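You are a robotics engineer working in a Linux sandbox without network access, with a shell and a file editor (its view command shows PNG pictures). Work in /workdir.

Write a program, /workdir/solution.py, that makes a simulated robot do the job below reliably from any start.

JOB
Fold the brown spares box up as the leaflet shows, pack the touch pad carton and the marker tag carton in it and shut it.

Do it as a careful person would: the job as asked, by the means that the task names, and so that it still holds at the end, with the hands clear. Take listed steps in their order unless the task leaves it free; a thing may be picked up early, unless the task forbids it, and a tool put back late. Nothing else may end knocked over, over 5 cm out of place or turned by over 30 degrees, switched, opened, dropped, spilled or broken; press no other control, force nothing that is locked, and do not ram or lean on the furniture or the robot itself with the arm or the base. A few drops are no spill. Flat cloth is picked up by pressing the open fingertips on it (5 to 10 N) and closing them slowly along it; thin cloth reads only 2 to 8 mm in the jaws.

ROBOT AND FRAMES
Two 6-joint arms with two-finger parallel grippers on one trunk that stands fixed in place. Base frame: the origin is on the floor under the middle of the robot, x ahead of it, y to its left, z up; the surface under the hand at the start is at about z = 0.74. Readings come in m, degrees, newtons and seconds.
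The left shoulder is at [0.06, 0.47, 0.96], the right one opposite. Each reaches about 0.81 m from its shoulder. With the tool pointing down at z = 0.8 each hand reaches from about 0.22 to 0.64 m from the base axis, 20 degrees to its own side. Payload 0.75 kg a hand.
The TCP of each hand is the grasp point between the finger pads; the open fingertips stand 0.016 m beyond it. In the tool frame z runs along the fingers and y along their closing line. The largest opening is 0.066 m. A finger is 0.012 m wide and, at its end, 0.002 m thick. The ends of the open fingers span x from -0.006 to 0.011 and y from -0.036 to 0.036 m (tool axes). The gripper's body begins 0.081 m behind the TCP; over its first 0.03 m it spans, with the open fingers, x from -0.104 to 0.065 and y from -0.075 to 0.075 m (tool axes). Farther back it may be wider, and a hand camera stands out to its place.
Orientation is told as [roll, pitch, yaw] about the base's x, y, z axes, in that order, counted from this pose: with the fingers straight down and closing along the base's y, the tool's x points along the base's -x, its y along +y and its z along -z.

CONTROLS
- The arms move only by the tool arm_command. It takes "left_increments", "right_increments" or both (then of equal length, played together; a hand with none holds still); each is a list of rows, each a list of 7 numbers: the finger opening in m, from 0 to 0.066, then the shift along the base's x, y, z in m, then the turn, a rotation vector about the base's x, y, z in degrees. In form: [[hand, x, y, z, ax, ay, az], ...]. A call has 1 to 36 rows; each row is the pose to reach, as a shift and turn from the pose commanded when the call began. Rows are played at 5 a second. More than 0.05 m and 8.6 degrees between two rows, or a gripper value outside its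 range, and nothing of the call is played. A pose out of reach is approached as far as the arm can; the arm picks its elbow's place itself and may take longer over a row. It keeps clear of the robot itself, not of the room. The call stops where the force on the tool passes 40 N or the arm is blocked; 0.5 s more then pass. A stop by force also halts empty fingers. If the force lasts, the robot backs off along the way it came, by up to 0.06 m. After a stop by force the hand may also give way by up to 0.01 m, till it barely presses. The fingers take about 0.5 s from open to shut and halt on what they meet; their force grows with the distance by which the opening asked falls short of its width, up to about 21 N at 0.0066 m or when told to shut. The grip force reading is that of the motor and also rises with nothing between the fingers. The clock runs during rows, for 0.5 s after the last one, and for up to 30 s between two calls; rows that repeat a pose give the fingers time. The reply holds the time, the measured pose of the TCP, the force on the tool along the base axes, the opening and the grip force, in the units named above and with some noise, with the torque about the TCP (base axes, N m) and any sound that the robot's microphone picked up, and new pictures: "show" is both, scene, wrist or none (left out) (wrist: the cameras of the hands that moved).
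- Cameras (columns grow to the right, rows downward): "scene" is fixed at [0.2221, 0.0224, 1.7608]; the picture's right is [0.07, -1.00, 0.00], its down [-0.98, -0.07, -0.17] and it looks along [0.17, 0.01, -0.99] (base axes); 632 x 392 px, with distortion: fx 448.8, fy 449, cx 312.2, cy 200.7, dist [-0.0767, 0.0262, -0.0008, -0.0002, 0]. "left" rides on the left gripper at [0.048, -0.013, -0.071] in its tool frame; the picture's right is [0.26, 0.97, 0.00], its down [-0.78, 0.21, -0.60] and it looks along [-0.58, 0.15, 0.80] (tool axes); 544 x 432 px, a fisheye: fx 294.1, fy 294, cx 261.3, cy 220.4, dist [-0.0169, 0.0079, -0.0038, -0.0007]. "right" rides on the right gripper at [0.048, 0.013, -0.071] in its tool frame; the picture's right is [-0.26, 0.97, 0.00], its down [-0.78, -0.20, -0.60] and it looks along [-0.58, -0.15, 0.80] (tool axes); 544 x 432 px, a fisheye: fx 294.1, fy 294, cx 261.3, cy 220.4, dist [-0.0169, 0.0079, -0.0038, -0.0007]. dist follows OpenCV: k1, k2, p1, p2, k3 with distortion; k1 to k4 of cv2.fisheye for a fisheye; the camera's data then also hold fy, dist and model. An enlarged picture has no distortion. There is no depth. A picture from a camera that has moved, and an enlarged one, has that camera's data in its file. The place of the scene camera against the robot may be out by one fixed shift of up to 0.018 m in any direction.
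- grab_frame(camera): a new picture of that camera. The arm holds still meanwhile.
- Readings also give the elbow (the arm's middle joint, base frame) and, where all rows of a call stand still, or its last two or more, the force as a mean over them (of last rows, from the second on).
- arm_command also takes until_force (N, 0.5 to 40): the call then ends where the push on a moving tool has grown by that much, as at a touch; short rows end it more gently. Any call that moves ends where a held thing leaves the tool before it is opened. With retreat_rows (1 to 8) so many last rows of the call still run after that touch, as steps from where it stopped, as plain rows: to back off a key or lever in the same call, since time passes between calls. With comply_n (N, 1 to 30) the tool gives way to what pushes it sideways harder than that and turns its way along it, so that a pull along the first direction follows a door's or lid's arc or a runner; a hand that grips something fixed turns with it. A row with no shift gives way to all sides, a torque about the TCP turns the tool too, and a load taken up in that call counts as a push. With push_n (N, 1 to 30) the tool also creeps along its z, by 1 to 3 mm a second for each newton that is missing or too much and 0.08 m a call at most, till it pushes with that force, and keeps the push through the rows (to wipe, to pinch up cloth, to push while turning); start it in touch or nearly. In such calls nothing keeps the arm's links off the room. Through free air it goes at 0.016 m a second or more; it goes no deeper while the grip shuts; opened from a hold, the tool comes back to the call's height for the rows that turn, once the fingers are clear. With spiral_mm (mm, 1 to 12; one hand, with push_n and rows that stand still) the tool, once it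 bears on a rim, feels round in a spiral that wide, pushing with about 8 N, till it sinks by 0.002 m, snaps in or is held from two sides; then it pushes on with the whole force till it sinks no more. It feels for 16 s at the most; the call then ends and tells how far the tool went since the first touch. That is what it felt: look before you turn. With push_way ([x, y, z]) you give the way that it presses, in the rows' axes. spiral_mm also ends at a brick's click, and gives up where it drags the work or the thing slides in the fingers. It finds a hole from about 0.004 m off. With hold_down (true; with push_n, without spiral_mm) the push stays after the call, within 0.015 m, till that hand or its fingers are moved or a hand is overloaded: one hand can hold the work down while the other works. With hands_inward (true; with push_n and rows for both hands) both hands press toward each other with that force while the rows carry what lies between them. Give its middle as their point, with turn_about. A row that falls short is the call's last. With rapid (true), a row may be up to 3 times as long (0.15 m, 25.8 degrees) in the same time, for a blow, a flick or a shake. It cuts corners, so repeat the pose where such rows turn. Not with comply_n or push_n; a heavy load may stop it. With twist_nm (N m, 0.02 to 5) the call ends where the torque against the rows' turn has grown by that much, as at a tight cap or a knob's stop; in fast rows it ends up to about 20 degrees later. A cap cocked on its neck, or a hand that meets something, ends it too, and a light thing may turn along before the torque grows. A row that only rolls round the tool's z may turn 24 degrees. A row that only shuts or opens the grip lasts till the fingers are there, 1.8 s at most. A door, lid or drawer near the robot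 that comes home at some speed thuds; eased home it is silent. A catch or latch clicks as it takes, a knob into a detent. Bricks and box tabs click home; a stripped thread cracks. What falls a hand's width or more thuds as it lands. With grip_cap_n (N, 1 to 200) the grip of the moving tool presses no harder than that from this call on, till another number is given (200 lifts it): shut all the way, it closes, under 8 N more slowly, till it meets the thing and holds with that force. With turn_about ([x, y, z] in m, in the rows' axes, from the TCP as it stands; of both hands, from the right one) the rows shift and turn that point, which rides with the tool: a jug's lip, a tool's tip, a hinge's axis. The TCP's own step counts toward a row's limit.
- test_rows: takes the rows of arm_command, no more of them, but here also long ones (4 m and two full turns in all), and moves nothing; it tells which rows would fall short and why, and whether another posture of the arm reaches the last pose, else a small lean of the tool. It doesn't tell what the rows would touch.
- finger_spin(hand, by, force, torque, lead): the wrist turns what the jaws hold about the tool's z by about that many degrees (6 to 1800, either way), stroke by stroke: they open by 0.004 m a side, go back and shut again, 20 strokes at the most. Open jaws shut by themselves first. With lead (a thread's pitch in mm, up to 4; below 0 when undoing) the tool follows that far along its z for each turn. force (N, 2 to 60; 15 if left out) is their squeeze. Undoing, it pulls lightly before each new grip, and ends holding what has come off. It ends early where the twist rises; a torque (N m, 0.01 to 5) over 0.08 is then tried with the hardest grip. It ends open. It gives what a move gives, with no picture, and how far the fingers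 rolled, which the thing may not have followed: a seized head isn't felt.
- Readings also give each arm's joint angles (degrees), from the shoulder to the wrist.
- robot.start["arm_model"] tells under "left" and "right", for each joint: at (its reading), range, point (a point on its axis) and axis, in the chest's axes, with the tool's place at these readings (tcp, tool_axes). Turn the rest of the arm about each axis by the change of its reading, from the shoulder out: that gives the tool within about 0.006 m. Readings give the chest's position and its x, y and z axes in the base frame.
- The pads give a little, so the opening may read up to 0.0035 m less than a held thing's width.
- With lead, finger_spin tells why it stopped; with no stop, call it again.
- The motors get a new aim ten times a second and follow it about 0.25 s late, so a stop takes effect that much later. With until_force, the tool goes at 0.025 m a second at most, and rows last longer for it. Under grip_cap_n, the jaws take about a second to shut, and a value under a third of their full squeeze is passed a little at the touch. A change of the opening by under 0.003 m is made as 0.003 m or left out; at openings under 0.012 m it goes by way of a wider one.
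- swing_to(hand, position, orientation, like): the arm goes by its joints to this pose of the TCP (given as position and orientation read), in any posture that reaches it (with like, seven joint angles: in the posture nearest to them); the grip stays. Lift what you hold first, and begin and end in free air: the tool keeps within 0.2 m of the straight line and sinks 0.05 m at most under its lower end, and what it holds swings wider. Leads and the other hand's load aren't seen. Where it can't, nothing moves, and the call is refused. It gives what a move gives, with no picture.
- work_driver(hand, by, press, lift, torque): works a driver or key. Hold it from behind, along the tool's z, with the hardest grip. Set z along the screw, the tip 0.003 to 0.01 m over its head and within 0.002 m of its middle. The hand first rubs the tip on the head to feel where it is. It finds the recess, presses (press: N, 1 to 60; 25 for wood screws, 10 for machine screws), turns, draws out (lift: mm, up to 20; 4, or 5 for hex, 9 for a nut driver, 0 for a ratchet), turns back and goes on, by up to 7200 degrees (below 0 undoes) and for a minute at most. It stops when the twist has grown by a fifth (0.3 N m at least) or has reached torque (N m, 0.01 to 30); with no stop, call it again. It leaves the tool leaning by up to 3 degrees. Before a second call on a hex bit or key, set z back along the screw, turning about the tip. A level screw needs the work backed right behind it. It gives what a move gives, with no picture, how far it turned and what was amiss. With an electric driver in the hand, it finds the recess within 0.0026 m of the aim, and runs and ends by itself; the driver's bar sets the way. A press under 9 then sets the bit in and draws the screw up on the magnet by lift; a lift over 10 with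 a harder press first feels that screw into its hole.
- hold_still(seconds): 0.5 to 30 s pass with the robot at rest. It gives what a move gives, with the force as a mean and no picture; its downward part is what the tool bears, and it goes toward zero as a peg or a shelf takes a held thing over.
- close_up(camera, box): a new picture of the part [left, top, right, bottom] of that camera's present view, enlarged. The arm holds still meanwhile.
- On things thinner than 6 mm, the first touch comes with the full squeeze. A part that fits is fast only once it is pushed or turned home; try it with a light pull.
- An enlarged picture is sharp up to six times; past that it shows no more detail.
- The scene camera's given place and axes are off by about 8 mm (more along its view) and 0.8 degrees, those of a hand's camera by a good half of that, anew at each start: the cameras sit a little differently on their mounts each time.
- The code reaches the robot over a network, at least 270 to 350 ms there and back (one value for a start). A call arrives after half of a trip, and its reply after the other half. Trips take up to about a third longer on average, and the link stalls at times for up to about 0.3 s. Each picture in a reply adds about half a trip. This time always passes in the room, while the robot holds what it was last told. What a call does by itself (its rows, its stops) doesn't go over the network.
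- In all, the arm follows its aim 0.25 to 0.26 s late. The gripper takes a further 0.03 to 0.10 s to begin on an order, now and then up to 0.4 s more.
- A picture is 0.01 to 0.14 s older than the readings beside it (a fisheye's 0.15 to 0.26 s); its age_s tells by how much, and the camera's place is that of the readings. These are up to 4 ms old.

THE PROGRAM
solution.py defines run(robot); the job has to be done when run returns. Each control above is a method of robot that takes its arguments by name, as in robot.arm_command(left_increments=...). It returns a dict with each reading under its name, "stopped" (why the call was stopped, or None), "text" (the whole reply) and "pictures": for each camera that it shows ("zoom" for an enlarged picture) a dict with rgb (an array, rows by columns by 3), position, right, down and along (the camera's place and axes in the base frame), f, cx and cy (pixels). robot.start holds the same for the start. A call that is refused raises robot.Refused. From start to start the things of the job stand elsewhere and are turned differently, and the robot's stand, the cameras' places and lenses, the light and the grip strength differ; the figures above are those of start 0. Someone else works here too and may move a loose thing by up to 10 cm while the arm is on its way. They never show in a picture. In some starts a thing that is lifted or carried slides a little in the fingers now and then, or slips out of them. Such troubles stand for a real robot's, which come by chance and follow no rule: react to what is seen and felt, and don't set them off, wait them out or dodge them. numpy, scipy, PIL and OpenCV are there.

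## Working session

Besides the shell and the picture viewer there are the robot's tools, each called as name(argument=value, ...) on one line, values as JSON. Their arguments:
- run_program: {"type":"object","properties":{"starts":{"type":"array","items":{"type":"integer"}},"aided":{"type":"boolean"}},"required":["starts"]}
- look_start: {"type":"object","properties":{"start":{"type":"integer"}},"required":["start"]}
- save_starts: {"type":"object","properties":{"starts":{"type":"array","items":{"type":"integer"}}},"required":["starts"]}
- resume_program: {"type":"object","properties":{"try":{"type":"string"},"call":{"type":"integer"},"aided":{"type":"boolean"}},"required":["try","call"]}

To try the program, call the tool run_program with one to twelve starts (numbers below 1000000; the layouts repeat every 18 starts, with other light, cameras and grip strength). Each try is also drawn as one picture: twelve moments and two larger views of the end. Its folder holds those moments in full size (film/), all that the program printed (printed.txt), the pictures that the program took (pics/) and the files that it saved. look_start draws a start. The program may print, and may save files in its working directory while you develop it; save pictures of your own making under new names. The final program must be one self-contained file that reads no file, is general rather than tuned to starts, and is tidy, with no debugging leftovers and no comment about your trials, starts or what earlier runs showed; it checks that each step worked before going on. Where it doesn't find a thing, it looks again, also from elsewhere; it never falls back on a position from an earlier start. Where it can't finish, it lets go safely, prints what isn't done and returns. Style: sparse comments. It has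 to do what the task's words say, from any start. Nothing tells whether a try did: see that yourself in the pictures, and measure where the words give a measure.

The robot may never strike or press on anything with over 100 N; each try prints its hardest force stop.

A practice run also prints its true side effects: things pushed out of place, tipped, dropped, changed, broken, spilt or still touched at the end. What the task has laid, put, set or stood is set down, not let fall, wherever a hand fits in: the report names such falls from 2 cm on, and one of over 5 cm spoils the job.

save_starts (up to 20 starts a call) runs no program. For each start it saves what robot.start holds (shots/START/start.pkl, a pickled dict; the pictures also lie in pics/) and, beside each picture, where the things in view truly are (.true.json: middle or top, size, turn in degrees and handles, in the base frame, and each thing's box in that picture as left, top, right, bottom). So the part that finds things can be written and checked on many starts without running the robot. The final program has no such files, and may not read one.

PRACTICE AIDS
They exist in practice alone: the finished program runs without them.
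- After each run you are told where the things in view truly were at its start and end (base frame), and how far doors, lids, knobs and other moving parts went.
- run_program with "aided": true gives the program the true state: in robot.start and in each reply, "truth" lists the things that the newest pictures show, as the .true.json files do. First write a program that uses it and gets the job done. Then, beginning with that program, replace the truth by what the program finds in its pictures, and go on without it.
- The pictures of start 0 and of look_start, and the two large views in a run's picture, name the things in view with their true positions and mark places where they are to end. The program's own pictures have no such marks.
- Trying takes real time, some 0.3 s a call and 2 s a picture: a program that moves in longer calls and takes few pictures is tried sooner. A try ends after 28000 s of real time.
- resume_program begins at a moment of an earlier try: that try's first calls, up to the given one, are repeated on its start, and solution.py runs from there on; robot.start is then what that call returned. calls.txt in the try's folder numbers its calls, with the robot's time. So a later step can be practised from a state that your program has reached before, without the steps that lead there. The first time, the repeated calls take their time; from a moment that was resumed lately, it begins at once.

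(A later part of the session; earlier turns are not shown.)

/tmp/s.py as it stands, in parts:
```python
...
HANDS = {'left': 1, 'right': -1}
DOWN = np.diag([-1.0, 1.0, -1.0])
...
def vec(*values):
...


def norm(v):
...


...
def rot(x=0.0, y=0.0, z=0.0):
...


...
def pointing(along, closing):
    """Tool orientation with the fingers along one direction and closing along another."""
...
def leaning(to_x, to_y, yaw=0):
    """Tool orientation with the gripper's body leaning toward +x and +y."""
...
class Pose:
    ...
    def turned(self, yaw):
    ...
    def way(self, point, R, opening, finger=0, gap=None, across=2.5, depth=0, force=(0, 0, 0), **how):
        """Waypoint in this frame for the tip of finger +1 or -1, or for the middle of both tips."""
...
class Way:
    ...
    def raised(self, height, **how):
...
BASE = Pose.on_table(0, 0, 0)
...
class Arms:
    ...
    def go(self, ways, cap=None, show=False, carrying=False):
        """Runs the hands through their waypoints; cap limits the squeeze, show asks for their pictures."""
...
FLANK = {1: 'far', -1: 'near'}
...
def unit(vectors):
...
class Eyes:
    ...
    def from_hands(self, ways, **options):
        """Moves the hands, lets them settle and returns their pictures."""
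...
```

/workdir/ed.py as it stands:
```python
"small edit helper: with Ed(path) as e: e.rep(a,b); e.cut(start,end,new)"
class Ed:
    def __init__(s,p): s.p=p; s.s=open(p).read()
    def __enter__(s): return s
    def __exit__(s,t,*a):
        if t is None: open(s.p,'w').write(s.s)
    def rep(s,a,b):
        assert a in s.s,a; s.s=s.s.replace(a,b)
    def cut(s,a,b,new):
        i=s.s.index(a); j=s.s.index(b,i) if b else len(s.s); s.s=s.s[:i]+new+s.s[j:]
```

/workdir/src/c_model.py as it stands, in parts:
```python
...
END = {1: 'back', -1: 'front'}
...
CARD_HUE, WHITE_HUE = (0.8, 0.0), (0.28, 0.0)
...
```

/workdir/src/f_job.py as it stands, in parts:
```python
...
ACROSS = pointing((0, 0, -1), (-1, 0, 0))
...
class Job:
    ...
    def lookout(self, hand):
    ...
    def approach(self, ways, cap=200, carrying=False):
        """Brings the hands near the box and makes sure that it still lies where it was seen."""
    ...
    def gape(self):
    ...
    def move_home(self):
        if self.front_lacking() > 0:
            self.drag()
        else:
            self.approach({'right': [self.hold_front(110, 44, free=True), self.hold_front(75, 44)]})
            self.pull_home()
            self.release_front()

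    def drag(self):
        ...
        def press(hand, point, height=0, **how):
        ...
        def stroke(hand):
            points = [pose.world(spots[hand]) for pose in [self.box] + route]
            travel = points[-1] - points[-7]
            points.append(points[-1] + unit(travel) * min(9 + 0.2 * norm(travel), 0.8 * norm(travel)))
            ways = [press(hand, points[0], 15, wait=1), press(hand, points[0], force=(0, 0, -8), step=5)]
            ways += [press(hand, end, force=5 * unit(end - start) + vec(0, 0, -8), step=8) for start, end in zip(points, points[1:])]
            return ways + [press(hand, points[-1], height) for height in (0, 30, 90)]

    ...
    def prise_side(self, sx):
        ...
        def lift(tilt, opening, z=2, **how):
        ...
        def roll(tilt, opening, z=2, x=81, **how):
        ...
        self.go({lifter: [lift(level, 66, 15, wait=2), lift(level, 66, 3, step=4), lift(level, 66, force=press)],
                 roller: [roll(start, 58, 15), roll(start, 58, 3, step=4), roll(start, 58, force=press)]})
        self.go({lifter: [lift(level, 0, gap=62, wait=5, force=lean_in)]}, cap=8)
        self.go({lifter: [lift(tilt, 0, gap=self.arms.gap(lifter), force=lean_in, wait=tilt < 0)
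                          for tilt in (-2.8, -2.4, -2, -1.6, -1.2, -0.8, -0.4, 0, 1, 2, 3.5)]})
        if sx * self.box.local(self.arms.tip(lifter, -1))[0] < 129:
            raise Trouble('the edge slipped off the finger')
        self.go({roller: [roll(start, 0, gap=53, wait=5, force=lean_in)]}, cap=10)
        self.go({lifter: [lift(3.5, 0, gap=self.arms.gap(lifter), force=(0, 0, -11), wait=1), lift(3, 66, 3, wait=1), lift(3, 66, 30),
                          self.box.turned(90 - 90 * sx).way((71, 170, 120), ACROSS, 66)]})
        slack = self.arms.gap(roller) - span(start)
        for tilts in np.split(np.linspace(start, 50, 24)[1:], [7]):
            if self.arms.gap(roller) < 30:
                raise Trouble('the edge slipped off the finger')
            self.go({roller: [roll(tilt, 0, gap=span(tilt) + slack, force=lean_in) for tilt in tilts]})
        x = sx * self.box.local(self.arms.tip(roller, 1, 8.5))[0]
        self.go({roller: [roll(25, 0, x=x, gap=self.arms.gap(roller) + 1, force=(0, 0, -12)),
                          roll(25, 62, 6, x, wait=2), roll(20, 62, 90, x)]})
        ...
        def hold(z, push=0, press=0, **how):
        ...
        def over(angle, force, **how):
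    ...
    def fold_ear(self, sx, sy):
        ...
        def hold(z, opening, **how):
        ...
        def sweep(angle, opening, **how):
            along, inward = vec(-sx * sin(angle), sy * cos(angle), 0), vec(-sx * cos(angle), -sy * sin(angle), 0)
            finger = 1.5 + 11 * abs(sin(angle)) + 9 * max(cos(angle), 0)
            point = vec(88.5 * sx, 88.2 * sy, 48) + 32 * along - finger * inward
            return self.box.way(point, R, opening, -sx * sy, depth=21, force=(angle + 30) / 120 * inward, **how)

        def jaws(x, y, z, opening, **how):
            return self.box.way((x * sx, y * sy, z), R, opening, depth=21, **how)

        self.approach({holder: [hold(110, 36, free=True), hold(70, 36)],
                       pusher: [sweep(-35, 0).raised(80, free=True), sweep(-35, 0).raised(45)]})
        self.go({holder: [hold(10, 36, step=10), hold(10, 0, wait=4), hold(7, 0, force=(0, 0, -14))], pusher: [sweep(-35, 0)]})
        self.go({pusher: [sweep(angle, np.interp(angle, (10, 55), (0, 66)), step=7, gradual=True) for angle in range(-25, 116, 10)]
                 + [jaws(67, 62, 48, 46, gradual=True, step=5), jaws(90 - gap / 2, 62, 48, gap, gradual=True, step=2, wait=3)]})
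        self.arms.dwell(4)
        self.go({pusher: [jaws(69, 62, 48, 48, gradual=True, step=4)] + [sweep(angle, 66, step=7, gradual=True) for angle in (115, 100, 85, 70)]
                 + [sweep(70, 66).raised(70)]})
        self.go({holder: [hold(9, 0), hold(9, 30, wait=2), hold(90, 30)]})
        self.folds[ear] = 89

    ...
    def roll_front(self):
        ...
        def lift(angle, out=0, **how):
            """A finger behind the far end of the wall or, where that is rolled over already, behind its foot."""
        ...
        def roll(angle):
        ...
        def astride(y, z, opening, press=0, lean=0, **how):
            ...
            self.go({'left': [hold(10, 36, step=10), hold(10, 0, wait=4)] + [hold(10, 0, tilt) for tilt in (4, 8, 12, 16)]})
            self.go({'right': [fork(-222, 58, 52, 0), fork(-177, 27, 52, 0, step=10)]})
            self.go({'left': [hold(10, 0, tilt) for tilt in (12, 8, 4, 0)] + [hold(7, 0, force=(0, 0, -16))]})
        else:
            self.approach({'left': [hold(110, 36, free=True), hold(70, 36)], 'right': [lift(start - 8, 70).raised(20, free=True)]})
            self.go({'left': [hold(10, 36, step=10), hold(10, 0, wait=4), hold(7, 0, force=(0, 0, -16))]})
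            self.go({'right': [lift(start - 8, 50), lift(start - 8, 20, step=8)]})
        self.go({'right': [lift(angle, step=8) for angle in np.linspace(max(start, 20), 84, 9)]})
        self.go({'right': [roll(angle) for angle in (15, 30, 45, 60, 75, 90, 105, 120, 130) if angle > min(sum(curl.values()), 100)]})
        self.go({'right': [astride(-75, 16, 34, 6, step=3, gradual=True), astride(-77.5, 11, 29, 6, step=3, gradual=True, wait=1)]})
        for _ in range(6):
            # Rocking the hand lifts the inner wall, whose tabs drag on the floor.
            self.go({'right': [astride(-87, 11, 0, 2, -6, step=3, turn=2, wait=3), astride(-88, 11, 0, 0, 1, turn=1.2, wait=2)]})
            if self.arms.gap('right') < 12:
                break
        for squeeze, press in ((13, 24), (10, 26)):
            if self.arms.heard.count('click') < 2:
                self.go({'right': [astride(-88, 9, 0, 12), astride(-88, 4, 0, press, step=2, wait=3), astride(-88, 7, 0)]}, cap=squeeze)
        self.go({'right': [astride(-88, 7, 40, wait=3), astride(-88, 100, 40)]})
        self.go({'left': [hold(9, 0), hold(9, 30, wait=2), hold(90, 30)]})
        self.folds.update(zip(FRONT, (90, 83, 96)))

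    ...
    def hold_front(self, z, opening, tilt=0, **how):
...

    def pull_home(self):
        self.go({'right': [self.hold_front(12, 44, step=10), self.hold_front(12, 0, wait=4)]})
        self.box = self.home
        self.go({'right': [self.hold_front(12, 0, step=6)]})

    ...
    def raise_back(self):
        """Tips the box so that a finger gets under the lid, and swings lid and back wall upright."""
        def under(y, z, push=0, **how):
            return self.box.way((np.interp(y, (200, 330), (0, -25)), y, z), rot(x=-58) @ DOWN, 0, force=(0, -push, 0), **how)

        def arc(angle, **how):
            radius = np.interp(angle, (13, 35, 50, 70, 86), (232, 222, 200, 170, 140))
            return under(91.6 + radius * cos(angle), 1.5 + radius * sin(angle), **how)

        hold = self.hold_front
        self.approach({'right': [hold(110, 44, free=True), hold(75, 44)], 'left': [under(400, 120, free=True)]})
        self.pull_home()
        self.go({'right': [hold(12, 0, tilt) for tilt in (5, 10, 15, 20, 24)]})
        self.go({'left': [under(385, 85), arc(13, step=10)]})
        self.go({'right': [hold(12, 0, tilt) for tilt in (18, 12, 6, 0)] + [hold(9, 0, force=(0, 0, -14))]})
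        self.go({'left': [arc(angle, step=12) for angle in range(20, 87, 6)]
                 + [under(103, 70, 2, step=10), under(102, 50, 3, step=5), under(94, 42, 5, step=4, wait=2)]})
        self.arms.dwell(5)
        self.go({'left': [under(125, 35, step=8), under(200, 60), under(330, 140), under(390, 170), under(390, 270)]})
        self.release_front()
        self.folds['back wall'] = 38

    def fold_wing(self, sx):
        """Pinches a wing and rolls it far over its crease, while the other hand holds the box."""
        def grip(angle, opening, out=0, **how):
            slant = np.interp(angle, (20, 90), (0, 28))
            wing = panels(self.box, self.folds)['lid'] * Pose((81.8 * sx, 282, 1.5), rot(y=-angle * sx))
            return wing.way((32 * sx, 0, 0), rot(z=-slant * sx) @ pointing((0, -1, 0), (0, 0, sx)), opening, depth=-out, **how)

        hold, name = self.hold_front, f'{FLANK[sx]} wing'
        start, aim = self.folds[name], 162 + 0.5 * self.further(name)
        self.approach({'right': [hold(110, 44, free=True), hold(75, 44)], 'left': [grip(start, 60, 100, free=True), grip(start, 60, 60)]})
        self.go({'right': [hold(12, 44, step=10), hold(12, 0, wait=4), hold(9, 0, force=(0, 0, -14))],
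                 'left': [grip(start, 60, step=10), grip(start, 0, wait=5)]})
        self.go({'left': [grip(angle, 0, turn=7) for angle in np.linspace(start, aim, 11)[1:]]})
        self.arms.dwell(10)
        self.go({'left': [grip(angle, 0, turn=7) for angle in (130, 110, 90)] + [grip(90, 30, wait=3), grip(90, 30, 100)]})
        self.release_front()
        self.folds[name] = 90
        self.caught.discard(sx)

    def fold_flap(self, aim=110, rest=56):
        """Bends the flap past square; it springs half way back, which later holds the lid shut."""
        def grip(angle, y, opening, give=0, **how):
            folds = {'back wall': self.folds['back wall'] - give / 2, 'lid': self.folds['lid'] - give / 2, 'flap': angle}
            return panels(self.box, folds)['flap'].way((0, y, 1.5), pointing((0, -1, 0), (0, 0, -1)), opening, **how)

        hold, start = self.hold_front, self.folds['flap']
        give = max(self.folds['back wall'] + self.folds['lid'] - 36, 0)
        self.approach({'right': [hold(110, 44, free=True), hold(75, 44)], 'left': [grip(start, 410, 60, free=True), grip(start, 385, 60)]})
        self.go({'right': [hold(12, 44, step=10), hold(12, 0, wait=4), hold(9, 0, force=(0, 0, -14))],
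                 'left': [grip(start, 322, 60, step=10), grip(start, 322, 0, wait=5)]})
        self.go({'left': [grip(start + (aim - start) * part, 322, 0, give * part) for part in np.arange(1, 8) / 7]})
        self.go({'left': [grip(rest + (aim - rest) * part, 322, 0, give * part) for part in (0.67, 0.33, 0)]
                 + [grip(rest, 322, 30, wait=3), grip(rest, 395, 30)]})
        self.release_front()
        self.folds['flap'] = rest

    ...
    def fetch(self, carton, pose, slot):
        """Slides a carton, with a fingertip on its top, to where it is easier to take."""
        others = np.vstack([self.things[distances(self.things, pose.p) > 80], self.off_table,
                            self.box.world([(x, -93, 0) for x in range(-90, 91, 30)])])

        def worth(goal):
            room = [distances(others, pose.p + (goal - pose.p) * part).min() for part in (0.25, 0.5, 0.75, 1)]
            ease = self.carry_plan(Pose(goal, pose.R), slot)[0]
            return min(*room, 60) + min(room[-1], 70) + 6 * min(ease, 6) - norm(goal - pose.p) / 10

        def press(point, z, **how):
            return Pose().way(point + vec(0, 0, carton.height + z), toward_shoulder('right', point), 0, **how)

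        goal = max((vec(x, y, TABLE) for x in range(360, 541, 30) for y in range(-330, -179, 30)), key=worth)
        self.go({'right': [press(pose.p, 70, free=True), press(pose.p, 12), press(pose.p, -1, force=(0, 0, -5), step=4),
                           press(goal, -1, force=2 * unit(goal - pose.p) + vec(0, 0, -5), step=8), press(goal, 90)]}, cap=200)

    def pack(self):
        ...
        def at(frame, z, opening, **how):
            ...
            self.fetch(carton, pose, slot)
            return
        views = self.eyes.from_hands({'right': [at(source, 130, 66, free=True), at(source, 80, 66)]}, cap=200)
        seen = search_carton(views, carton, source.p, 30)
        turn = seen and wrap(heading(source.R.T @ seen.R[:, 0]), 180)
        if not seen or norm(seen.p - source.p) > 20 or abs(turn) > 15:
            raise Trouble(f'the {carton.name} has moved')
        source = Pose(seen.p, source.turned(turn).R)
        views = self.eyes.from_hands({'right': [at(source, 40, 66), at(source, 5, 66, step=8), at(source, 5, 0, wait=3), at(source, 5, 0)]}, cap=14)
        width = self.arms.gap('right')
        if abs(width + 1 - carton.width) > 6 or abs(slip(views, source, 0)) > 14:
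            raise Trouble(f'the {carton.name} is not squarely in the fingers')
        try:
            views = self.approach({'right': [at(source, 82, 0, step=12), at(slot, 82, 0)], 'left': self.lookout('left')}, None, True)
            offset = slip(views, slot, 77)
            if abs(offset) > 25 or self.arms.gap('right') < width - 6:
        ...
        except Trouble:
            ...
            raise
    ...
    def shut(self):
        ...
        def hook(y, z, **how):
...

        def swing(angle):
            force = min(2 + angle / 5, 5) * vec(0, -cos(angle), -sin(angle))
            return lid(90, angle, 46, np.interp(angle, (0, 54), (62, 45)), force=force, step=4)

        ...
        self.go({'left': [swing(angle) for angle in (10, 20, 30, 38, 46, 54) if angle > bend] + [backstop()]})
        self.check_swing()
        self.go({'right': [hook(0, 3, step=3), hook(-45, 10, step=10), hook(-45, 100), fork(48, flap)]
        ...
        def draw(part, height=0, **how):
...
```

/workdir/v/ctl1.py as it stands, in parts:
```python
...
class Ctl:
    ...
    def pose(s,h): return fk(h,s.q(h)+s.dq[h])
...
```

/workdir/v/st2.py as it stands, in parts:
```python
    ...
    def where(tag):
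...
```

```bash
cd /workdir; python - <<'P'
from ed import Ed
p='src/f_job.py'; s=open(p).read()
s=s.replace("[hold(110, 44, free=True), hold(75, 44)]","self.above_front()").replace("[self.hold_front(110, 44, free=True), self.hold_front(75, 44)]","self.above_front()")
s=s.replace("[hold(12, 44, step=10), hold(12, 0, wait=4), hold(9, 0, force=(0, 0, -14))]","self.clamp_front()")
open(p,'w').write(s)
with Ed(p) as e:
    e.rep('''    def pull_home(self):''','''    def above_front(self):
        return [self.hold_front(110, 44, free=True), self.hold_front(75, 44)]

    def clamp_front(self):
        return [self.hold_front(12, 44, step=10), self.hold_front(12, 0, wait=4), self.hold_front(9, 0, force=(0, 0, -14))]

    def pull_home(self):''')
    e.rep("self.go({'right': [self.hold_front(12, 44, step=10), self.hold_front(12, 0, wait=4)]})","self.go({'right': self.clamp_front()[:2]})")
    e.rep("hold, name = self.hold_front, f'{FLANK[sx]} wing'","name = f'{FLANK[sx]} wing'")
    e.rep("hold, start = self.hold_front, self.folds['flap']","start = self.folds['flap']")
    e.rep("""        hold = self.hold_front
        self.approach({'right': self.above_front(), 'left': [draw(""","""        self.approach({'right': self.above_front(), 'left': [draw(""")
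    e.rep("""self.go({'right': self.clamp_front(),
                 'left': [grip(start, 60""","""self.go({'right': self.clamp_front(), 'left': [grip(start, 60""")
    e.rep("""self.go({'right': self.clamp_front(),
                 'left': [grip(start, 322""","""self.go({'right': self.clamp_front(), 'left': [grip(start, 322""")
    e.rep("""            ways += [press(hand, end, force=5 * unit(end - start) + vec(0, 0, -8), step=8) for start, end in zip(points, points[1:])]""",
          """            ways += [press(hand, end, force=5 * unit(end - start) + vec(0, 0, -8), step=8)
                     for start, end in zip(points, points[1:])]""")
    e.rep("""force=(0, 0, -11), wait=1), lift(3, 66, 3, wait=1), lift(3, 66, 30),
                          self.box.turned(90 - 90 * sx).way((71, 170, 120), ACROSS, 66)]})""",
          """force=(0, 0, -11), wait=1), lift(3, 66, 3, wait=1),
                          lift(3, 66, 30), self.box.turned(90 - 90 * sx).way((71, 170, 120), ACROSS, 66)]})""")
    e.rep("""        self.go({pusher: [jaws(69, 62, 48, 48, gradual=True, step=4)] + [sweep(angle, 66, step=7, gradual=True) for angle in (115, 100, 85, 70)]
                 + [sweep(70, 66).raised(70)]})""","""        self.go({pusher: [jaws(69, 62, 48, 48, step=4), *(sweep(angle, 66, step=7) for angle in (115, 100, 85, 70)),
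                          sweep(70, 66).raised(70)]})""")
    e.rep("""        self.go({pusher: [sweep(angle, np.interp(angle, (10, 55), (0, 66)), step=7, gradual=True) for angle in range(-25, 116, 10)]
                 + [jaws(67, 62, 48, 46, gradual=True, step=5), jaws(90 - gap / 2, 62, 48, gap, gradual=True, step=2, wait=3)]})""",
          """        self.go({pusher: [sweep(angle, np.interp(angle, (10, 55), (0, 66)), step=7) for angle in range(-25, 116, 10)]
                 + [jaws(67, 62, 48, 46, step=5), jaws(90 - gap / 2, 62, 48, gap, step=2, wait=3)]})""")
    e.rep("depth=21, force=(angle + 30) / 120 * inward, **how)","depth=21, force=(angle + 30) / 120 * inward, gradual=True, **how)")
    e.rep("R, opening, depth=21, **how)","R, opening, depth=21, gradual=True, **how)")
    e.rep("""        self.go({'right': [roll(angle) for angle in (15, 30, 45, 60, 75, 90, 105, 120, 130) if angle > min(sum(curl.values()), 100)]})""",
          """        rolled = min(sum(curl.values()), 100)
        self.go({'right': [roll(angle) for angle in (15, 30, 45, 60, 75, 90, 105, 120, 130) if angle > rolled]})""")
    e.rep("""                self.go({'right': [astride(-88, 9, 0, 12), astride(-88, 4, 0, press, step=2, wait=3), astride(-88, 7, 0)]}, cap=squeeze)""",
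          """                push = [astride(-88, 9, 0, 12), astride(-88, 4, 0, press, step=2, wait=3), astride(-88, 7, 0)]
                self.go({'right': push}, cap=squeeze)""")
    e.rep("""        views = self.eyes.from_hands({'right': [at(source, 40, 66), at(source, 5, 66, step=8), at(source, 5, 0, wait=3), at(source, 5, 0)]}, cap=14)""",
          """        take = [at(source, 40, 66), at(source, 5, 66, step=8), at(source, 5, 0, wait=3), at(source, 5, 0)]
        views = self.eyes.from_hands({'right': take}, cap=14)""")
    e.rep("""            views = self.approach({'right': [at(source, 82, 0, step=12), at(slot, 82, 0)], 'left': self.lookout('left')}, None, True)""",
          """            carry = [at(source, 82, 0, step=12), at(slot, 82, 0)]
            views = self.approach({'right': carry, 'left': self.lookout('left')}, cap=None, carrying=True)""")
P
cat src/[a-g]_*.py > /tmp/s.py; awk 'length>124{print FNR": "length": "$0}' /tmp/s.py | cut -c1-175; sed -n 25,75p dry.py | cut -c1-200
```

```text
400: 125:         depth, label = np.minimum(near, depth), np.where(near < depth, 2 * list(poses).index(slab.part) + 1 + on_edge, label)
422: 128:     **{f'{flank} {end} ear': (f'{flank} side', (0, 88.2 * sy), (0, sy)) for flank in FLANK.values() for sy, end in END.items()},
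741: 130:         white = (np.linalg.norm(picture.colour - WHITE_HUE, axis=2) < 0.26) & (~picture.table | (picture.light > min(glare, 5.5)))
833: 130:             pictures += self.from_hands({hand: [BASE.way((x, y * side, z), leaning(to_x, to_y * side, yaw * side), 66, free=True)]
1114: 126:                  pusher: [over(angle, spring(angle) / 4, step=8) for angle in (130, 110, 90, 75)] + [over(75, 0).raised(70)]})
1133: 126:             return self.box.way(point, R, opening, -sx * sy, depth=21, force=(angle + 30) / 120 * inward, gradual=True, **how)
1140: 127:         self.go({holder: [hold(10, 36, step=10), hold(10, 0, wait=4), hold(7, 0, force=(0, 0, -14))], pusher: [sweep(-35, 0)]})
1191: 131:             self.approach({'left': [hold(110, 36, free=True), hold(70, 36)], 'right': [lift(start - 8, 70).raised(20, free=True)]})
1197: 132:         self.go({'right': [astride(-75, 16, 34, 6, step=3, gradual=True), astride(-77.5, 11, 29, 6, step=3, gradual=True, wait=1)]})
1200: 129:             self.go({'right': [astride(-87, 11, 0, 2, -6, step=3, turn=2, wait=3), astride(-88, 11, 0, 0, 1, turn=1.2, wait=2)]})
1239: 125:             return self.box.way((np.interp(y, (200, 330), (0, -25)), y, z), rot(x=-58) @ DOWN, 0, force=(0, -push, 0), **how)
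1263: 127:             return wing.way((32 * sx, 0, 0), rot(z=-slant * sx) @ pointing((0, -1, 0), (0, 0, sx)), opening, depth=-out, **how)
1344: 126:                            press(goal, -1, force=2 * unit(goal - pose.p) + vec(0, 0, -5), step=8), press(goal, 90)]}, cap=200)
1358: 126:             self.go({'right': [at(frame, z, width + 6, wait=3), at(frame, 40, width + 6, step=8), at(frame, 100, width + 6)]})
1439: 131:         self.approach({'right': [hook(-30, 50, free=True)], 'left': [lid(15, 0, 260, 62).raised(z, free=True) for z in (130, 50)]})
1442: 131:         self.go({'left': [lid(back, bend, np.interp(back + 1.3 * bend, (40, 50, 65, 80, 90), (160, 150, 120, 75, 45)), 62, step=12)
1469: 130:             folds = {name: self.folds[name] + (goal - self.folds[name]) * part for name, goal in (('back wall', 25), ('lid', 18))}
1512: 132:         *(bend(f'{FLANK[sx]} {END[sy]} ear', partial(job.fold_ear, sx, sy), 82 + 4 * sy, 8, tries=5) for sx in FLANK for sy in END),
1519: 127:         Step('shutting the lid', job.close_lid, lambda: job.gape() - 3, ('back wall', 'flap', 'far wing', 'near wing'), 3, 20),
            if not rows: continue
            assert len(rows)<=36; P=last=s.c[h]
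            for r in rows:
                N=Pose(P.p+vec(*r[1:4])*1e3,rot(*r[4:])@P.R); assert norm(N.p-last.p)<=50 and norm(rotvec(N.R@last.R.T))<=8.6 and 0<=r[0]<=0.066; last=N; s.put(h,N,r[0])
        return s.r
    def swing_to(s,hand,position,orientation,like=None): s.put(hand,Pose(vec(*position)*1e3,Rotation.from_euler('xyz',orientation,degrees=True).as_matrix()@DOWN)); return s.r
    def grab_frame(s,**k): return s.r
    close_up=hold_still=grab_frame
import os; ONLY=os.environ.get('FROM')
go0=Arms.go; SEEN={}; CUR={}
OLD={'near side':'Ls','far side':'Rs','near front ear':'LF','far front ear':'RF','near back ear':'LB','far back ear':'RB','front wall':'fw','wall top':'wt','inner wall':'iw','back wall':'bw','lid':'li
def go(g,ways,**k):
    path=g.path(ways); cur=dict(g.goal); bad={}; last={}
    for i,row in enumerate(path):
        cur.update(row)
        for h,w in row.items():
            q=joints(h,w.tool())
            if q is None: bad[h[0],'REACH']=0; continue
            if q[1]>65 or q[4]<14 or abs(q[5])>170 or abs(q[3])>170 or q[4]>121 or (h in last and abs(q-last[h]).max()>20): bad[h[0],'JOINT']=str(q.round())
            last[h]=q
        if i%3 and i<len(path)-1: continue
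        G={h:cn['gripper'](h,w.tool().p/1e3,w.R,max(w.opening,2*abs(w.spot[1]))/1e3) for h,w in cur.items()}; job=CUR.get('job')
        D=cn['clearance'](G,(job.box.p/1e3,job.box.R,{OLD[k]:v for k,v in job.folds.items()}) if job and job.box and any(w.free for own in ways.values() for w in own) and not any(w.free is False for o
        for h,gr in G.items():
            for kk,(a,T) in gr.items():
                for n,(b,U) in OBS.items(): D[h[0]+':'+kk,n]=hdist(a,T,b,U)
        for kk,d in D.items():
            if d<(-3 if kk[0][2:4] in('f+','f-') and kk[1]=='table' else 8): bad[kk]=min(round(d),bad.get(kk,99))
    if bad:
        f=[x for x in traceback.extract_stack() if x.filename=='solution.py' and x.name not in('go','from_hands','approach')][-1]; t='  %s:%d '%(f.name,f.lineno)+' '.join('%s-%s:%s'%(*k,v) for k,v in 
        if t not in SEEN: SEEN[t]=1; print(st,t,file=sys.stderr)
    go0(g,ways,**k)
def free_rows(g,ways):
    n=max(max([i+1 for i,w in enumerate(own) if w.free],default=0) for own in ways.values()); return len(g.path({h:own[:n] for h,own in ways.items()}))
Arms.go=go
tool0=Arms.tool; Arms.tool=lambda s,h: s.goal[h].tool() if getattr(s,'unsure',1)==False else tool0(s,h)
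init0=Job.__init__
def init(s,r): init0(s,r); CUR['job']=s
Job.__init__=init
def adjust(s,blank,pictures): s.contours=[]; t=TRUE[st]; return Pose.on_table(t[0]*1e3,t[1]*1e3,t[2])
Eyes.adjust=adjust

fetch0=Job.fetch
def fetch(j,c,pose,slot):
    fetch0(j,c,pose,slot); g=j.arms.goal['right'].point; print(st,'fetch',c.name,pose.p.round(),g.round(),file=sys.stderr); CP[c.name]=Pose.on_table(*g[:2],heading(pose.R[:,0])); OBS.pop(c.name[:6],0)
Job.fetch=fetch
pack0=Job.pack
def pack(j):
    c,slot=j.unpacked()[0]; OBS.pop(c.name[:6],0); p=CP[c.name]; pack0(j)
    if p is CP[c.name]: CP[c.name]=slot
Job.pack=pack
```

```bash
cd /workdir; python - <<'P'
from ed import Ed
with Ed('src/c_model.py') as e:
    e.rep("""        depth, label = np.minimum(near, depth), np.where(near < depth, 2 * list(poses).index(slab.part) + 1 + on_edge, label)
""","""        label = np.where(near < depth, 2 * list(poses).index(slab.part) + 1 + on_edge, label)
        depth = np.minimum(near, depth)
""")
    e.rep("(0, sy)) for flank in FLANK.values() for sy, end in END.items()},","(0, sy))\n       for flank in FLANK.values() for sy, end in END.items()},")
with Ed('src/d_vis.py') as e:
    e.rep("""        white = (np.linalg.norm(picture.colour - WHITE_HUE, axis=2) < 0.26) & (~picture.table | (picture.light > min(glare, 5.5)))
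""","""        white = np.linalg.norm(picture.colour - WHITE_HUE, axis=2) < 0.26
        white &= ~picture.table | (picture.light > min(glare, 5.5))
""")
with Ed('src/e_eyes.py') as e:
    e.rep("""            pictures += self.from_hands({hand: [BASE.way((x, y * side, z), leaning(to_x, to_y * side, yaw * side), 66, free=True)]
                                         for hand, side in HANDS.items()})
""","""            ways = {hand: [BASE.way((x, y * side, z), leaning(to_x, to_y * side, yaw * side), 66, free=True)]
                    for hand, side in HANDS.items()}
            pictures += self.from_hands(ways)
""")
with Ed('src/f_job.py') as e:
    e.rep("""for angle in (130, 110, 90, 75)] + [over(75, 0).raised(70)]})""","""for angle in (130, 110, 90, 75)]
                 + [over(75, 0).raised(70)]})""")
    e.rep("""            return self.box.way(point, R, opening, -sx * sy, depth=21, force=(angle + 30) / 120 * inward, gradual=True, **how)""",
          """            force = (angle + 30) / 120 * inward
            return self.box.way(point, R, opening, -sx * sy, depth=21, force=force, gradual=True, **how)""")
    e.rep("""hold(7, 0, force=(0, 0, -14))], pusher: [sweep(-35, 0)]})""","""hold(7, 0, force=(0, 0, -14))],
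                 pusher: [sweep(-35, 0)]})""")
    e.rep("""hold(70, 36)], 'right': [lift(start - 8, 70).raised(20, free=True)]})""","""hold(70, 36)],
                           'right': [lift(start - 8, 70).raised(20, free=True)]})""")
    e.rep("""step=3, gradual=True), astride(-77.5,""","""step=3, gradual=True),
                           astride(-77.5,""")
    e.rep("""turn=2, wait=3), astride(-88, 11, 0, 0, 1,""","""turn=2, wait=3),
                               astride(-88, 11, 0, 0, 1,""")
    e.rep("""            return self.box.way((np.interp(y, (200, 330), (0, -25)), y, z), rot(x=-58) @ DOWN, 0, force=(0, -push, 0), **how)""",
          """            x = np.interp(y, (200, 330), (0, -25))
            return self.box.way((x, y, z), rot(x=-58) @ DOWN, 0, force=(0, -push, 0), **how)""")
    e.rep("""            slant = np.interp(angle, (20, 90), (0, 28))
""","""            R = rot(z=-sx * np.interp(angle, (20, 90), (0, 28))) @ pointing((0, -1, 0), (0, 0, sx))
""")
    e.rep("rot(z=-slant * sx) @ pointing((0, -1, 0), (0, 0, sx)), opening, depth=-out","R, opening, depth=-out")
    e.rep("""        self.go({'right': [press(pose.p, 70, free=True), press(pose.p, 12), press(pose.p, -1, force=(0, 0, -5), step=4),
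                           press(goal, -1, force=2 * unit(goal - pose.p) + vec(0, 0, -5), step=8), press(goal, 90)]}, cap=200)""",
          """        push = 2 * unit(goal - pose.p) + vec(0, 0, -5)
        self.go({'right': [press(pose.p, 70, free=True), press(pose.p, 12), press(pose.p, -1, force=(0, 0, -5), step=4),
                           press(goal, -1, force=push, step=8), press(goal, 90)]}, cap=200)""")
    e.rep("""            self.go({'right': [at(frame, z, width + 6, wait=3), at(frame, 40, width + 6, step=8), at(frame, 100, width + 6)]})""",
          """            loose = width + 6
            self.go({'right': [at(frame, z, loose, wait=3), at(frame, 40, loose, step=8), at(frame, 100, loose)]})""")
    e.rep("""[hook(-30, 50, free=True)], 'left': [lid(15""","""[hook(-30, 50, free=True)],
                       'left': [lid(15""")
    e.rep("""        self.go({'left': [lid(back, bend, np.interp(back + 1.3 * bend, (40, 50, 65, 80, 90), (160, 150, 120, 75, 45)), 62, step=12)
                          for back in np.linspace(start, 90, 9)]})
""","""        self.go({'left': [upright(back) for back in np.linspace(start, 90, 9)]})
""")
    e.rep("""        def swing(angle):
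""","""        def upright(back):
            reach = np.interp(back + 1.3 * bend, (40, 50, 65, 80, 90), (160, 150, 120, 75, 45))
            return lid(back, bend, reach, 62, step=12)

        def swing(angle):
""")
    e.rep("""            folds = {name: self.folds[name] + (goal - self.folds[name]) * part for name, goal in (('back wall', 25), ('lid', 18))}
""","""            folds = {name: self.folds[name] * (1 - part) + goal * part for name, goal in (('back wall', 25), ('lid', 18))}
""")
with Ed('src/g_run.py') as e:
    e.rep("82 + 4 * sy, 8, tries=5) for sx","82 + 4 * sy, 8, tries=5)\n          for sx")
    e.rep("""lambda: job.gape() - 3, ('back wall', 'flap', 'far wing', 'near wing'), 3, 20),""","""lambda: job.gape() - 3,
             ('back wall', 'flap', 'far wing', 'near wing'), slack=3, tries=20),""")
P
echo "Job.check_swing=lambda j: None" > /tmp/x; python - <<'P'
s=open('/workdir/dry.py').read()
if 'check_swing' not in s: open('/workdir/dry.py','w').write(s.replace("fetch0=Job.fetch","Job.check_swing=lambda j: None\nfetch0=Job.fetch"))
P
sh mk.sh; cat src/[a-g]_*.py | awk 'length>124' | wc -l; timeout 300 python dry.py 0 14 2>&1 | tail -3 | cut -c1-200
```

```text
0
14 fetch marker tag carton [589. -59. 740.] [ 540. -180.  848.]
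0 The box is folded, packed and shut. tries 12211111111121 
14 The box is folded, packed and shut. tries 12211111111131 
```

run_program(starts=[36,38,39,41,43,45,46,48,50,53], aided=true)

```text
start 36: the program ran to its end; ended at 748 s after 181 calls; force stops 0; side effects: none; picture: runs/065_start36/film.png
truly, at the start (base frame, m): brown spares box middle [0.353, 0.09, 0.741], turned 7.0 degrees; touch pad carton middle [0.399, -0.21, 0.749], turned 90.0 degrees; brown spares box inside top [0.353, 0.092, 0.743], turned 7.0 degrees; marker tag carton middle [0.566, -0.256, 0.749], turned 21.0 degrees; brown spares box left side middle [0.243, 0.076, 0.741], turned to 0.0 degrees (shut 90.0, open 0.0); brown spares box front wall middle [0.368, -0.025, 0.741], turned to -0.0 degrees (shut 90.0, open 0.0); tennis ball middle [0.31, -0.326, 0.777], turned -84.0 degrees; brown spares box right side middle [0.463, 0.104, 0.741], turned to 0.0 degrees (shut 90.0, open 0.0); brown spares box back wall middle [0.339, 0.205, 0.741], turned to -0.0 degrees (shut 90.0, open 0.0); brown spares box wall top middle [0.371, -0.052, 0.741], turned to -0.0 degrees (shut 90.0, open 0.0); brown spares box left front ear middle [0.258, -0.04, 0.741], turned to -0.0 degrees (shut 90.0, open 0.0); brown spares box inner wall middle [0.374, -0.079, 0.741], turned to 0.0 degrees (shut 90.0, open 0.0); brown spares box right front ear middle [0.477, -0.013, 0.741], turned to -0.0 degrees (shut 90.0, open 0.0); brown spares box left back ear middle [0.229, 0.19, 0.741], turned to 0.0 degrees (shut 90.0, open 0.0); brown spares box right back ear middle [0.448, 0.218, 0.741], turned to 0.0 degrees (shut 90.0, open 0.0); small black dish middle [0.31, -0.326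, 0.75], turned -84.0 degrees
truly, at the end (base frame, m): brown spares box middle [0.403, 0.032, 0.741], turned -1.0 degrees; tennis ball middle [0.31, -0.326, 0.777], turned -84.0 degrees; brown spares box wall top middle [0.402, -0.057, 0.79], turned to 82.9 degrees (shut 90.0, open 0.0); small black dish middle [0.31, -0.326, 0.75], turned -84.0 degrees; brown spares box front wall middle [0.402, -0.06, 0.766], turned to 89.5 degrees (shut 90.0, open 0.0); brown spares box lid flap middle [0.402, -0.049, 0.771], turned to 86.8 degrees (shut 90.0, open 0.0); brown spares box inner wall middle [0.402, -0.053, 0.767], turned to 96.7 degrees (shut 90.0, open 0.0); brown spares box lid middle [0.403, 0.039, 0.79], turned to 92.4 degrees (shut 90.0, open 0.0); brown spares box left lid wing middle [0.321, 0.036, 0.771], turned to 90.6 degrees (shut 90.0, open 0.0); brown spares box left side middle [0.316, 0.033, 0.766], turned to 89.4 degrees (shut 90.0, open 0.0); brown spares box right lid wing middle [0.485, 0.035, 0.771], turned to 91.0 degrees (shut 90.0, open 0.0); brown spares box right side middle [0.49, 0.031, 0.766], turned to 89.1 degrees (shut 90.0, open 0.0); brown spares box back wall middle [0.404, 0.125, 0.766], turned to 87.4 degrees (shut 90.0, open 0.0)
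truly, parts that move: brown spares box left side turns from 90 (shut) to 0 (open) degrees: 0 at the start, 0 to 155.2 on the way, 89.4 at the end; brown spares box front wall turns from 90 (shut) to 0 (open) degrees: -0 at the start, -0 to 90.5 on the way, 89.5 at the end; brown spares box right side turns from 90 (shut) to 0 (open) degrees: 0 at the start, 0 to 146.6 on the way, 89.1 at the end; brown spares box back wall turns from 90 (shut) to 0 (open) degrees: -0 at the start, -2.3 to 90.8 on the way, 87.4 at the end; brown spares box wall top turns from 90 (shut) to 0 (open) degrees: -0 at the start, -0 to 98.2 on the way, 82.9 at the end; brown spares box left front ear turns from 90 (shut) to 0 (open) degrees: -0 at the start, -60 to 152.5 on the way, 89.6 at the end; brown spares box inner wall turns from 90 (shut) to 0 (open) degrees: 0 at the start, 0 to 110.4 on the way, 96.7 at the end; brown spares box right front ear turns from 90 (shut) to 0 (open) degrees: -0 at the start, -27.9 to 155.9 on the way, 89.6 at the end
  #106 ['heard: click, click']
The box is folded, packed and shut.
tries
22211111111121
== fold_side+1 #33 [389.5  40.1   0.8] Fs=22 FF=3 FB=3 ERR Fs-5
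== close_lid #181 [403.2  33.5  -0.1] bw=87 lid=90 Nw=96 Fw=75 fl=101 ERR Nw+5 Fw-16 fl+14

start 38: the program ran to its end; ended at 764 s after 180 calls; force stops 0; side effects: none; picture: runs/065_start38/film.png
truly, at the start (base frame, m): brown spares box middle [0.493, -0.015, 0.741], turned 12.0 degrees; touch pad carton middle [0.372, -0.286, 0.749], turned -77.0 degrees; brown spares box inside top [0.492, -0.014, 0.743], turned 12.0 degrees; marker tag carton middle [0.53, -0.281, 0.749], turned -49.0 degrees; brown spares box left back ear middle [0.361, 0.074, 0.741], turned to 0.0 degrees (shut 90.0, open 0.0); brown spares box left side middle [0.384, -0.038, 0.741], turned to 0.0 degrees (shut 90.0, open 0.0); brown spares box back wall middle [0.469, 0.098, 0.741], turned to -0.0 degrees (shut 90.0, open 0.0); tennis ball middle [0.404, -0.461, 0.777], turned -118.0 degrees; brown spares box left lid wing middle [0.346, 0.188, 0.741], turned to 0.0 degrees (shut 90.0, open 0.0); brown spares box left front ear middle [0.409, -0.153, 0.741], turned to -0.0 degrees (shut 90.0, open 0.0); small black dish middle [0.404, -0.461, 0.75], turned -118.0 degrees; brown spares box lid middle [0.446, 0.206, 0.741], turned to 0.0 degrees (shut 90.0, open 0.0); brown spares box inner wall middle [0.528, -0.182, 0.741], turned to 0.0 degrees (shut 90.0, open 0.0); brown spares box wall top middle [0.523, -0.155, 0.741], turned to -0.0 degrees (shut 90.0, open 0.0); brown spares box front wall middle [0.517, -0.128, 0.741], turned to -0.0 degrees (shut 90.0, open 0.0); brown spares box right back ear middle [0.577, 0.121, 0.741], turned to 0.0 degrees (shut 90.0, open 0.0)
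truly, at the end (base frame, m): brown spares box middle [0.4, 0.033, 0.741], turned 1.0 degrees; brown spares box wall top middle [0.402, -0.056, 0.79], turned to 82.1 degrees (shut 90.0, open 0.0); brown spares box front wall middle [0.402, -0.059, 0.766], turned to 89.5 degrees (shut 90.0, open 0.0); brown spares box lid flap middle [0.402, -0.048, 0.771], turned to 87.2 degrees (shut 90.0, open 0.0); brown spares box inner wall middle [0.402, -0.052, 0.767], turned to 97.1 degrees (shut 90.0, open 0.0); tennis ball middle [0.404, -0.461, 0.777], turned -118.0 degrees; brown spares box lid middle [0.4, 0.04, 0.79], turned to 92.3 degrees (shut 90.0, open 0.0); brown spares box left lid wing middle [0.319, 0.035, 0.771], turned to 90.7 degrees (shut 90.0, open 0.0); brown spares box left side middle [0.314, 0.031, 0.766], turned to 89.1 degrees (shut 90.0, open 0.0); small black dish middle [0.404, -0.461, 0.75], turned -118.0 degrees; brown spares box right lid wing middle [0.482, 0.038, 0.771], turned to 90.9 degrees (shut 90.0, open 0.0); brown spares box right side middle [0.487, 0.034, 0.766], turned to 89.1 degrees (shut 90.0, open 0.0); brown spares box back wall middle [0.399, 0.125, 0.766], turned to 87.4 degrees (shut 90.0, open 0.0)
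truly, parts that move: brown spares box left back ear turns from 90 (shut) to 0 (open) degrees: 0 at the start, -48 to 156.7 on the way, 89.6 at the end; brown spares box left side turns from 90 (shut) to 0 (open) degrees: 0 at the start, 0 to 151.7 on the way, 89.1 at the end; brown spares box back wall turns from 90 (shut) to 0 (open) degrees: -0 at the start, -2.4 to 90.7 on the way, 87.4 at the end; brown spares box left lid wing turns from 90 (shut) to 0 (open) degrees: 0 at the start, 0 to 152.4 on the way, 90.7 at the end; brown spares box left front ear turns from 90 (shut) to 0 (open) degrees: -0 at the start, -48.1 to 154.9 on the way, 89.6 at the end; brown spares box lid turns from 90 (shut) to 0 (open) degrees: 0 at the start, -7.7 to 92.3 on the way, 92.3 at the end; brown spares box inner wall turns from 90 (shut) to 0 (open) degrees: 0 at the start, 0 to 110.6 on the way, 97.1 at the end; brown spares box wall top turns from 90 (shut) to 0 (open) degrees: -0 at the start, -0 to 97.8 on the way, 82.1 at the end
  #106 ['heard: click, click']
The box is folded, packed and shut.
tries
22211111111121
== fold_side+1 #34 [396.2  28.9  -0.9] Fs=22 FF=2 FB=2 ERR Fs-5
== close_lid #180 [404.7  33.2   0.9] bw=88 lid=95 Nw=94 Fw=78 fl=96 ERR fl+9 Fw-13

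start 39: the program ran to its end; ended at 753 s after 182 calls; force stops 0; side effects: none; picture: runs/065_start39/film.png
truly, at the start (base frame, m): brown spares box middle [0.466, 0.038, 0.741], turned 15.0 degrees; touch pad carton middle [0.341, -0.302, 0.749], turned -11.0 degrees; brown spares box inside top [0.466, 0.04, 0.743], turned 15.0 degrees; marker tag carton middle [0.533, -0.267, 0.749], turned -124.0 degrees; tennis ball middle [0.479, -0.413, 0.777], turned -64.0 degrees; brown spares box left back ear middle [0.329, 0.12, 0.741], turned to 0.0 degrees (shut 90.0, open 0.0); brown spares box left side middle [0.359, 0.009, 0.741], turned to 0.0 degrees (shut 90.0, open 0.0); brown spares box back wall middle [0.435, 0.15, 0.741], turned to -0.0 degrees (shut 90.0, open 0.0); small black dish middle [0.479, -0.413, 0.75], turned -64.0 degrees; brown spares box left lid wing middle [0.308, 0.233, 0.741], turned to 0.0 degrees (shut 90.0, open 0.0); brown spares box left front ear middle [0.391, -0.104, 0.741], turned to -0.0 degrees (shut 90.0, open 0.0); brown spares box lid middle [0.406, 0.256, 0.741], turned to 0.0 degrees (shut 90.0, open 0.0); brown spares box front wall middle [0.497, -0.073, 0.741], turned to -0.0 degrees (shut 90.0, open 0.0); brown spares box right back ear middle [0.542, 0.179, 0.741], turned to 0.0 degrees (shut 90.0, open 0.0); brown spares box right side middle [0.573, 0.068, 0.741], turned to 0.0 degrees (shut 90.0, open 0.0); brown spares box wall top middle [0.504, -0.1, 0.741], turned to -0.0 degrees (shut 90.0, open 0.0)
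truly, at the end (base frame, m): brown spares box middle [0.408, 0.029, 0.741], turned 0.0 degrees; brown spares box wall top middle [0.407, -0.06, 0.79], turned to 83.1 degrees (shut 90.0, open 0.0); brown spares box front wall middle [0.407, -0.063, 0.766], turned to 89.4 degrees (shut 90.0, open 0.0); brown spares box inner wall middle [0.407, -0.056, 0.767], turned to 96.0 degrees (shut 90.0, open 0.0); brown spares box lid flap middle [0.407, -0.051, 0.77], turned to 87.0 degrees (shut 90.0, open 0.0); tennis ball middle [0.479, -0.413, 0.777], turned -64.0 degrees; brown spares box lid middle [0.408, 0.036, 0.789], turned to 92.6 degrees (shut 90.0, open 0.0); brown spares box left lid wing middle [0.326, 0.033, 0.771], turned to 91.3 degrees (shut 90.0, open 0.0); brown spares box left side middle [0.321, 0.029, 0.766], turned to 89.4 degrees (shut 90.0, open 0.0); small black dish middle [0.479, -0.413, 0.75], turned -64.0 degrees; brown spares box right lid wing middle [0.49, 0.033, 0.771], turned to 89.9 degrees (shut 90.0, open 0.0); brown spares box right side middle [0.495, 0.029, 0.766], turned to 89.2 degrees (shut 90.0, open 0.0); brown spares box back wall middle [0.408, 0.122, 0.766], turned to 87.4 degrees (shut 90.0, open 0.0)
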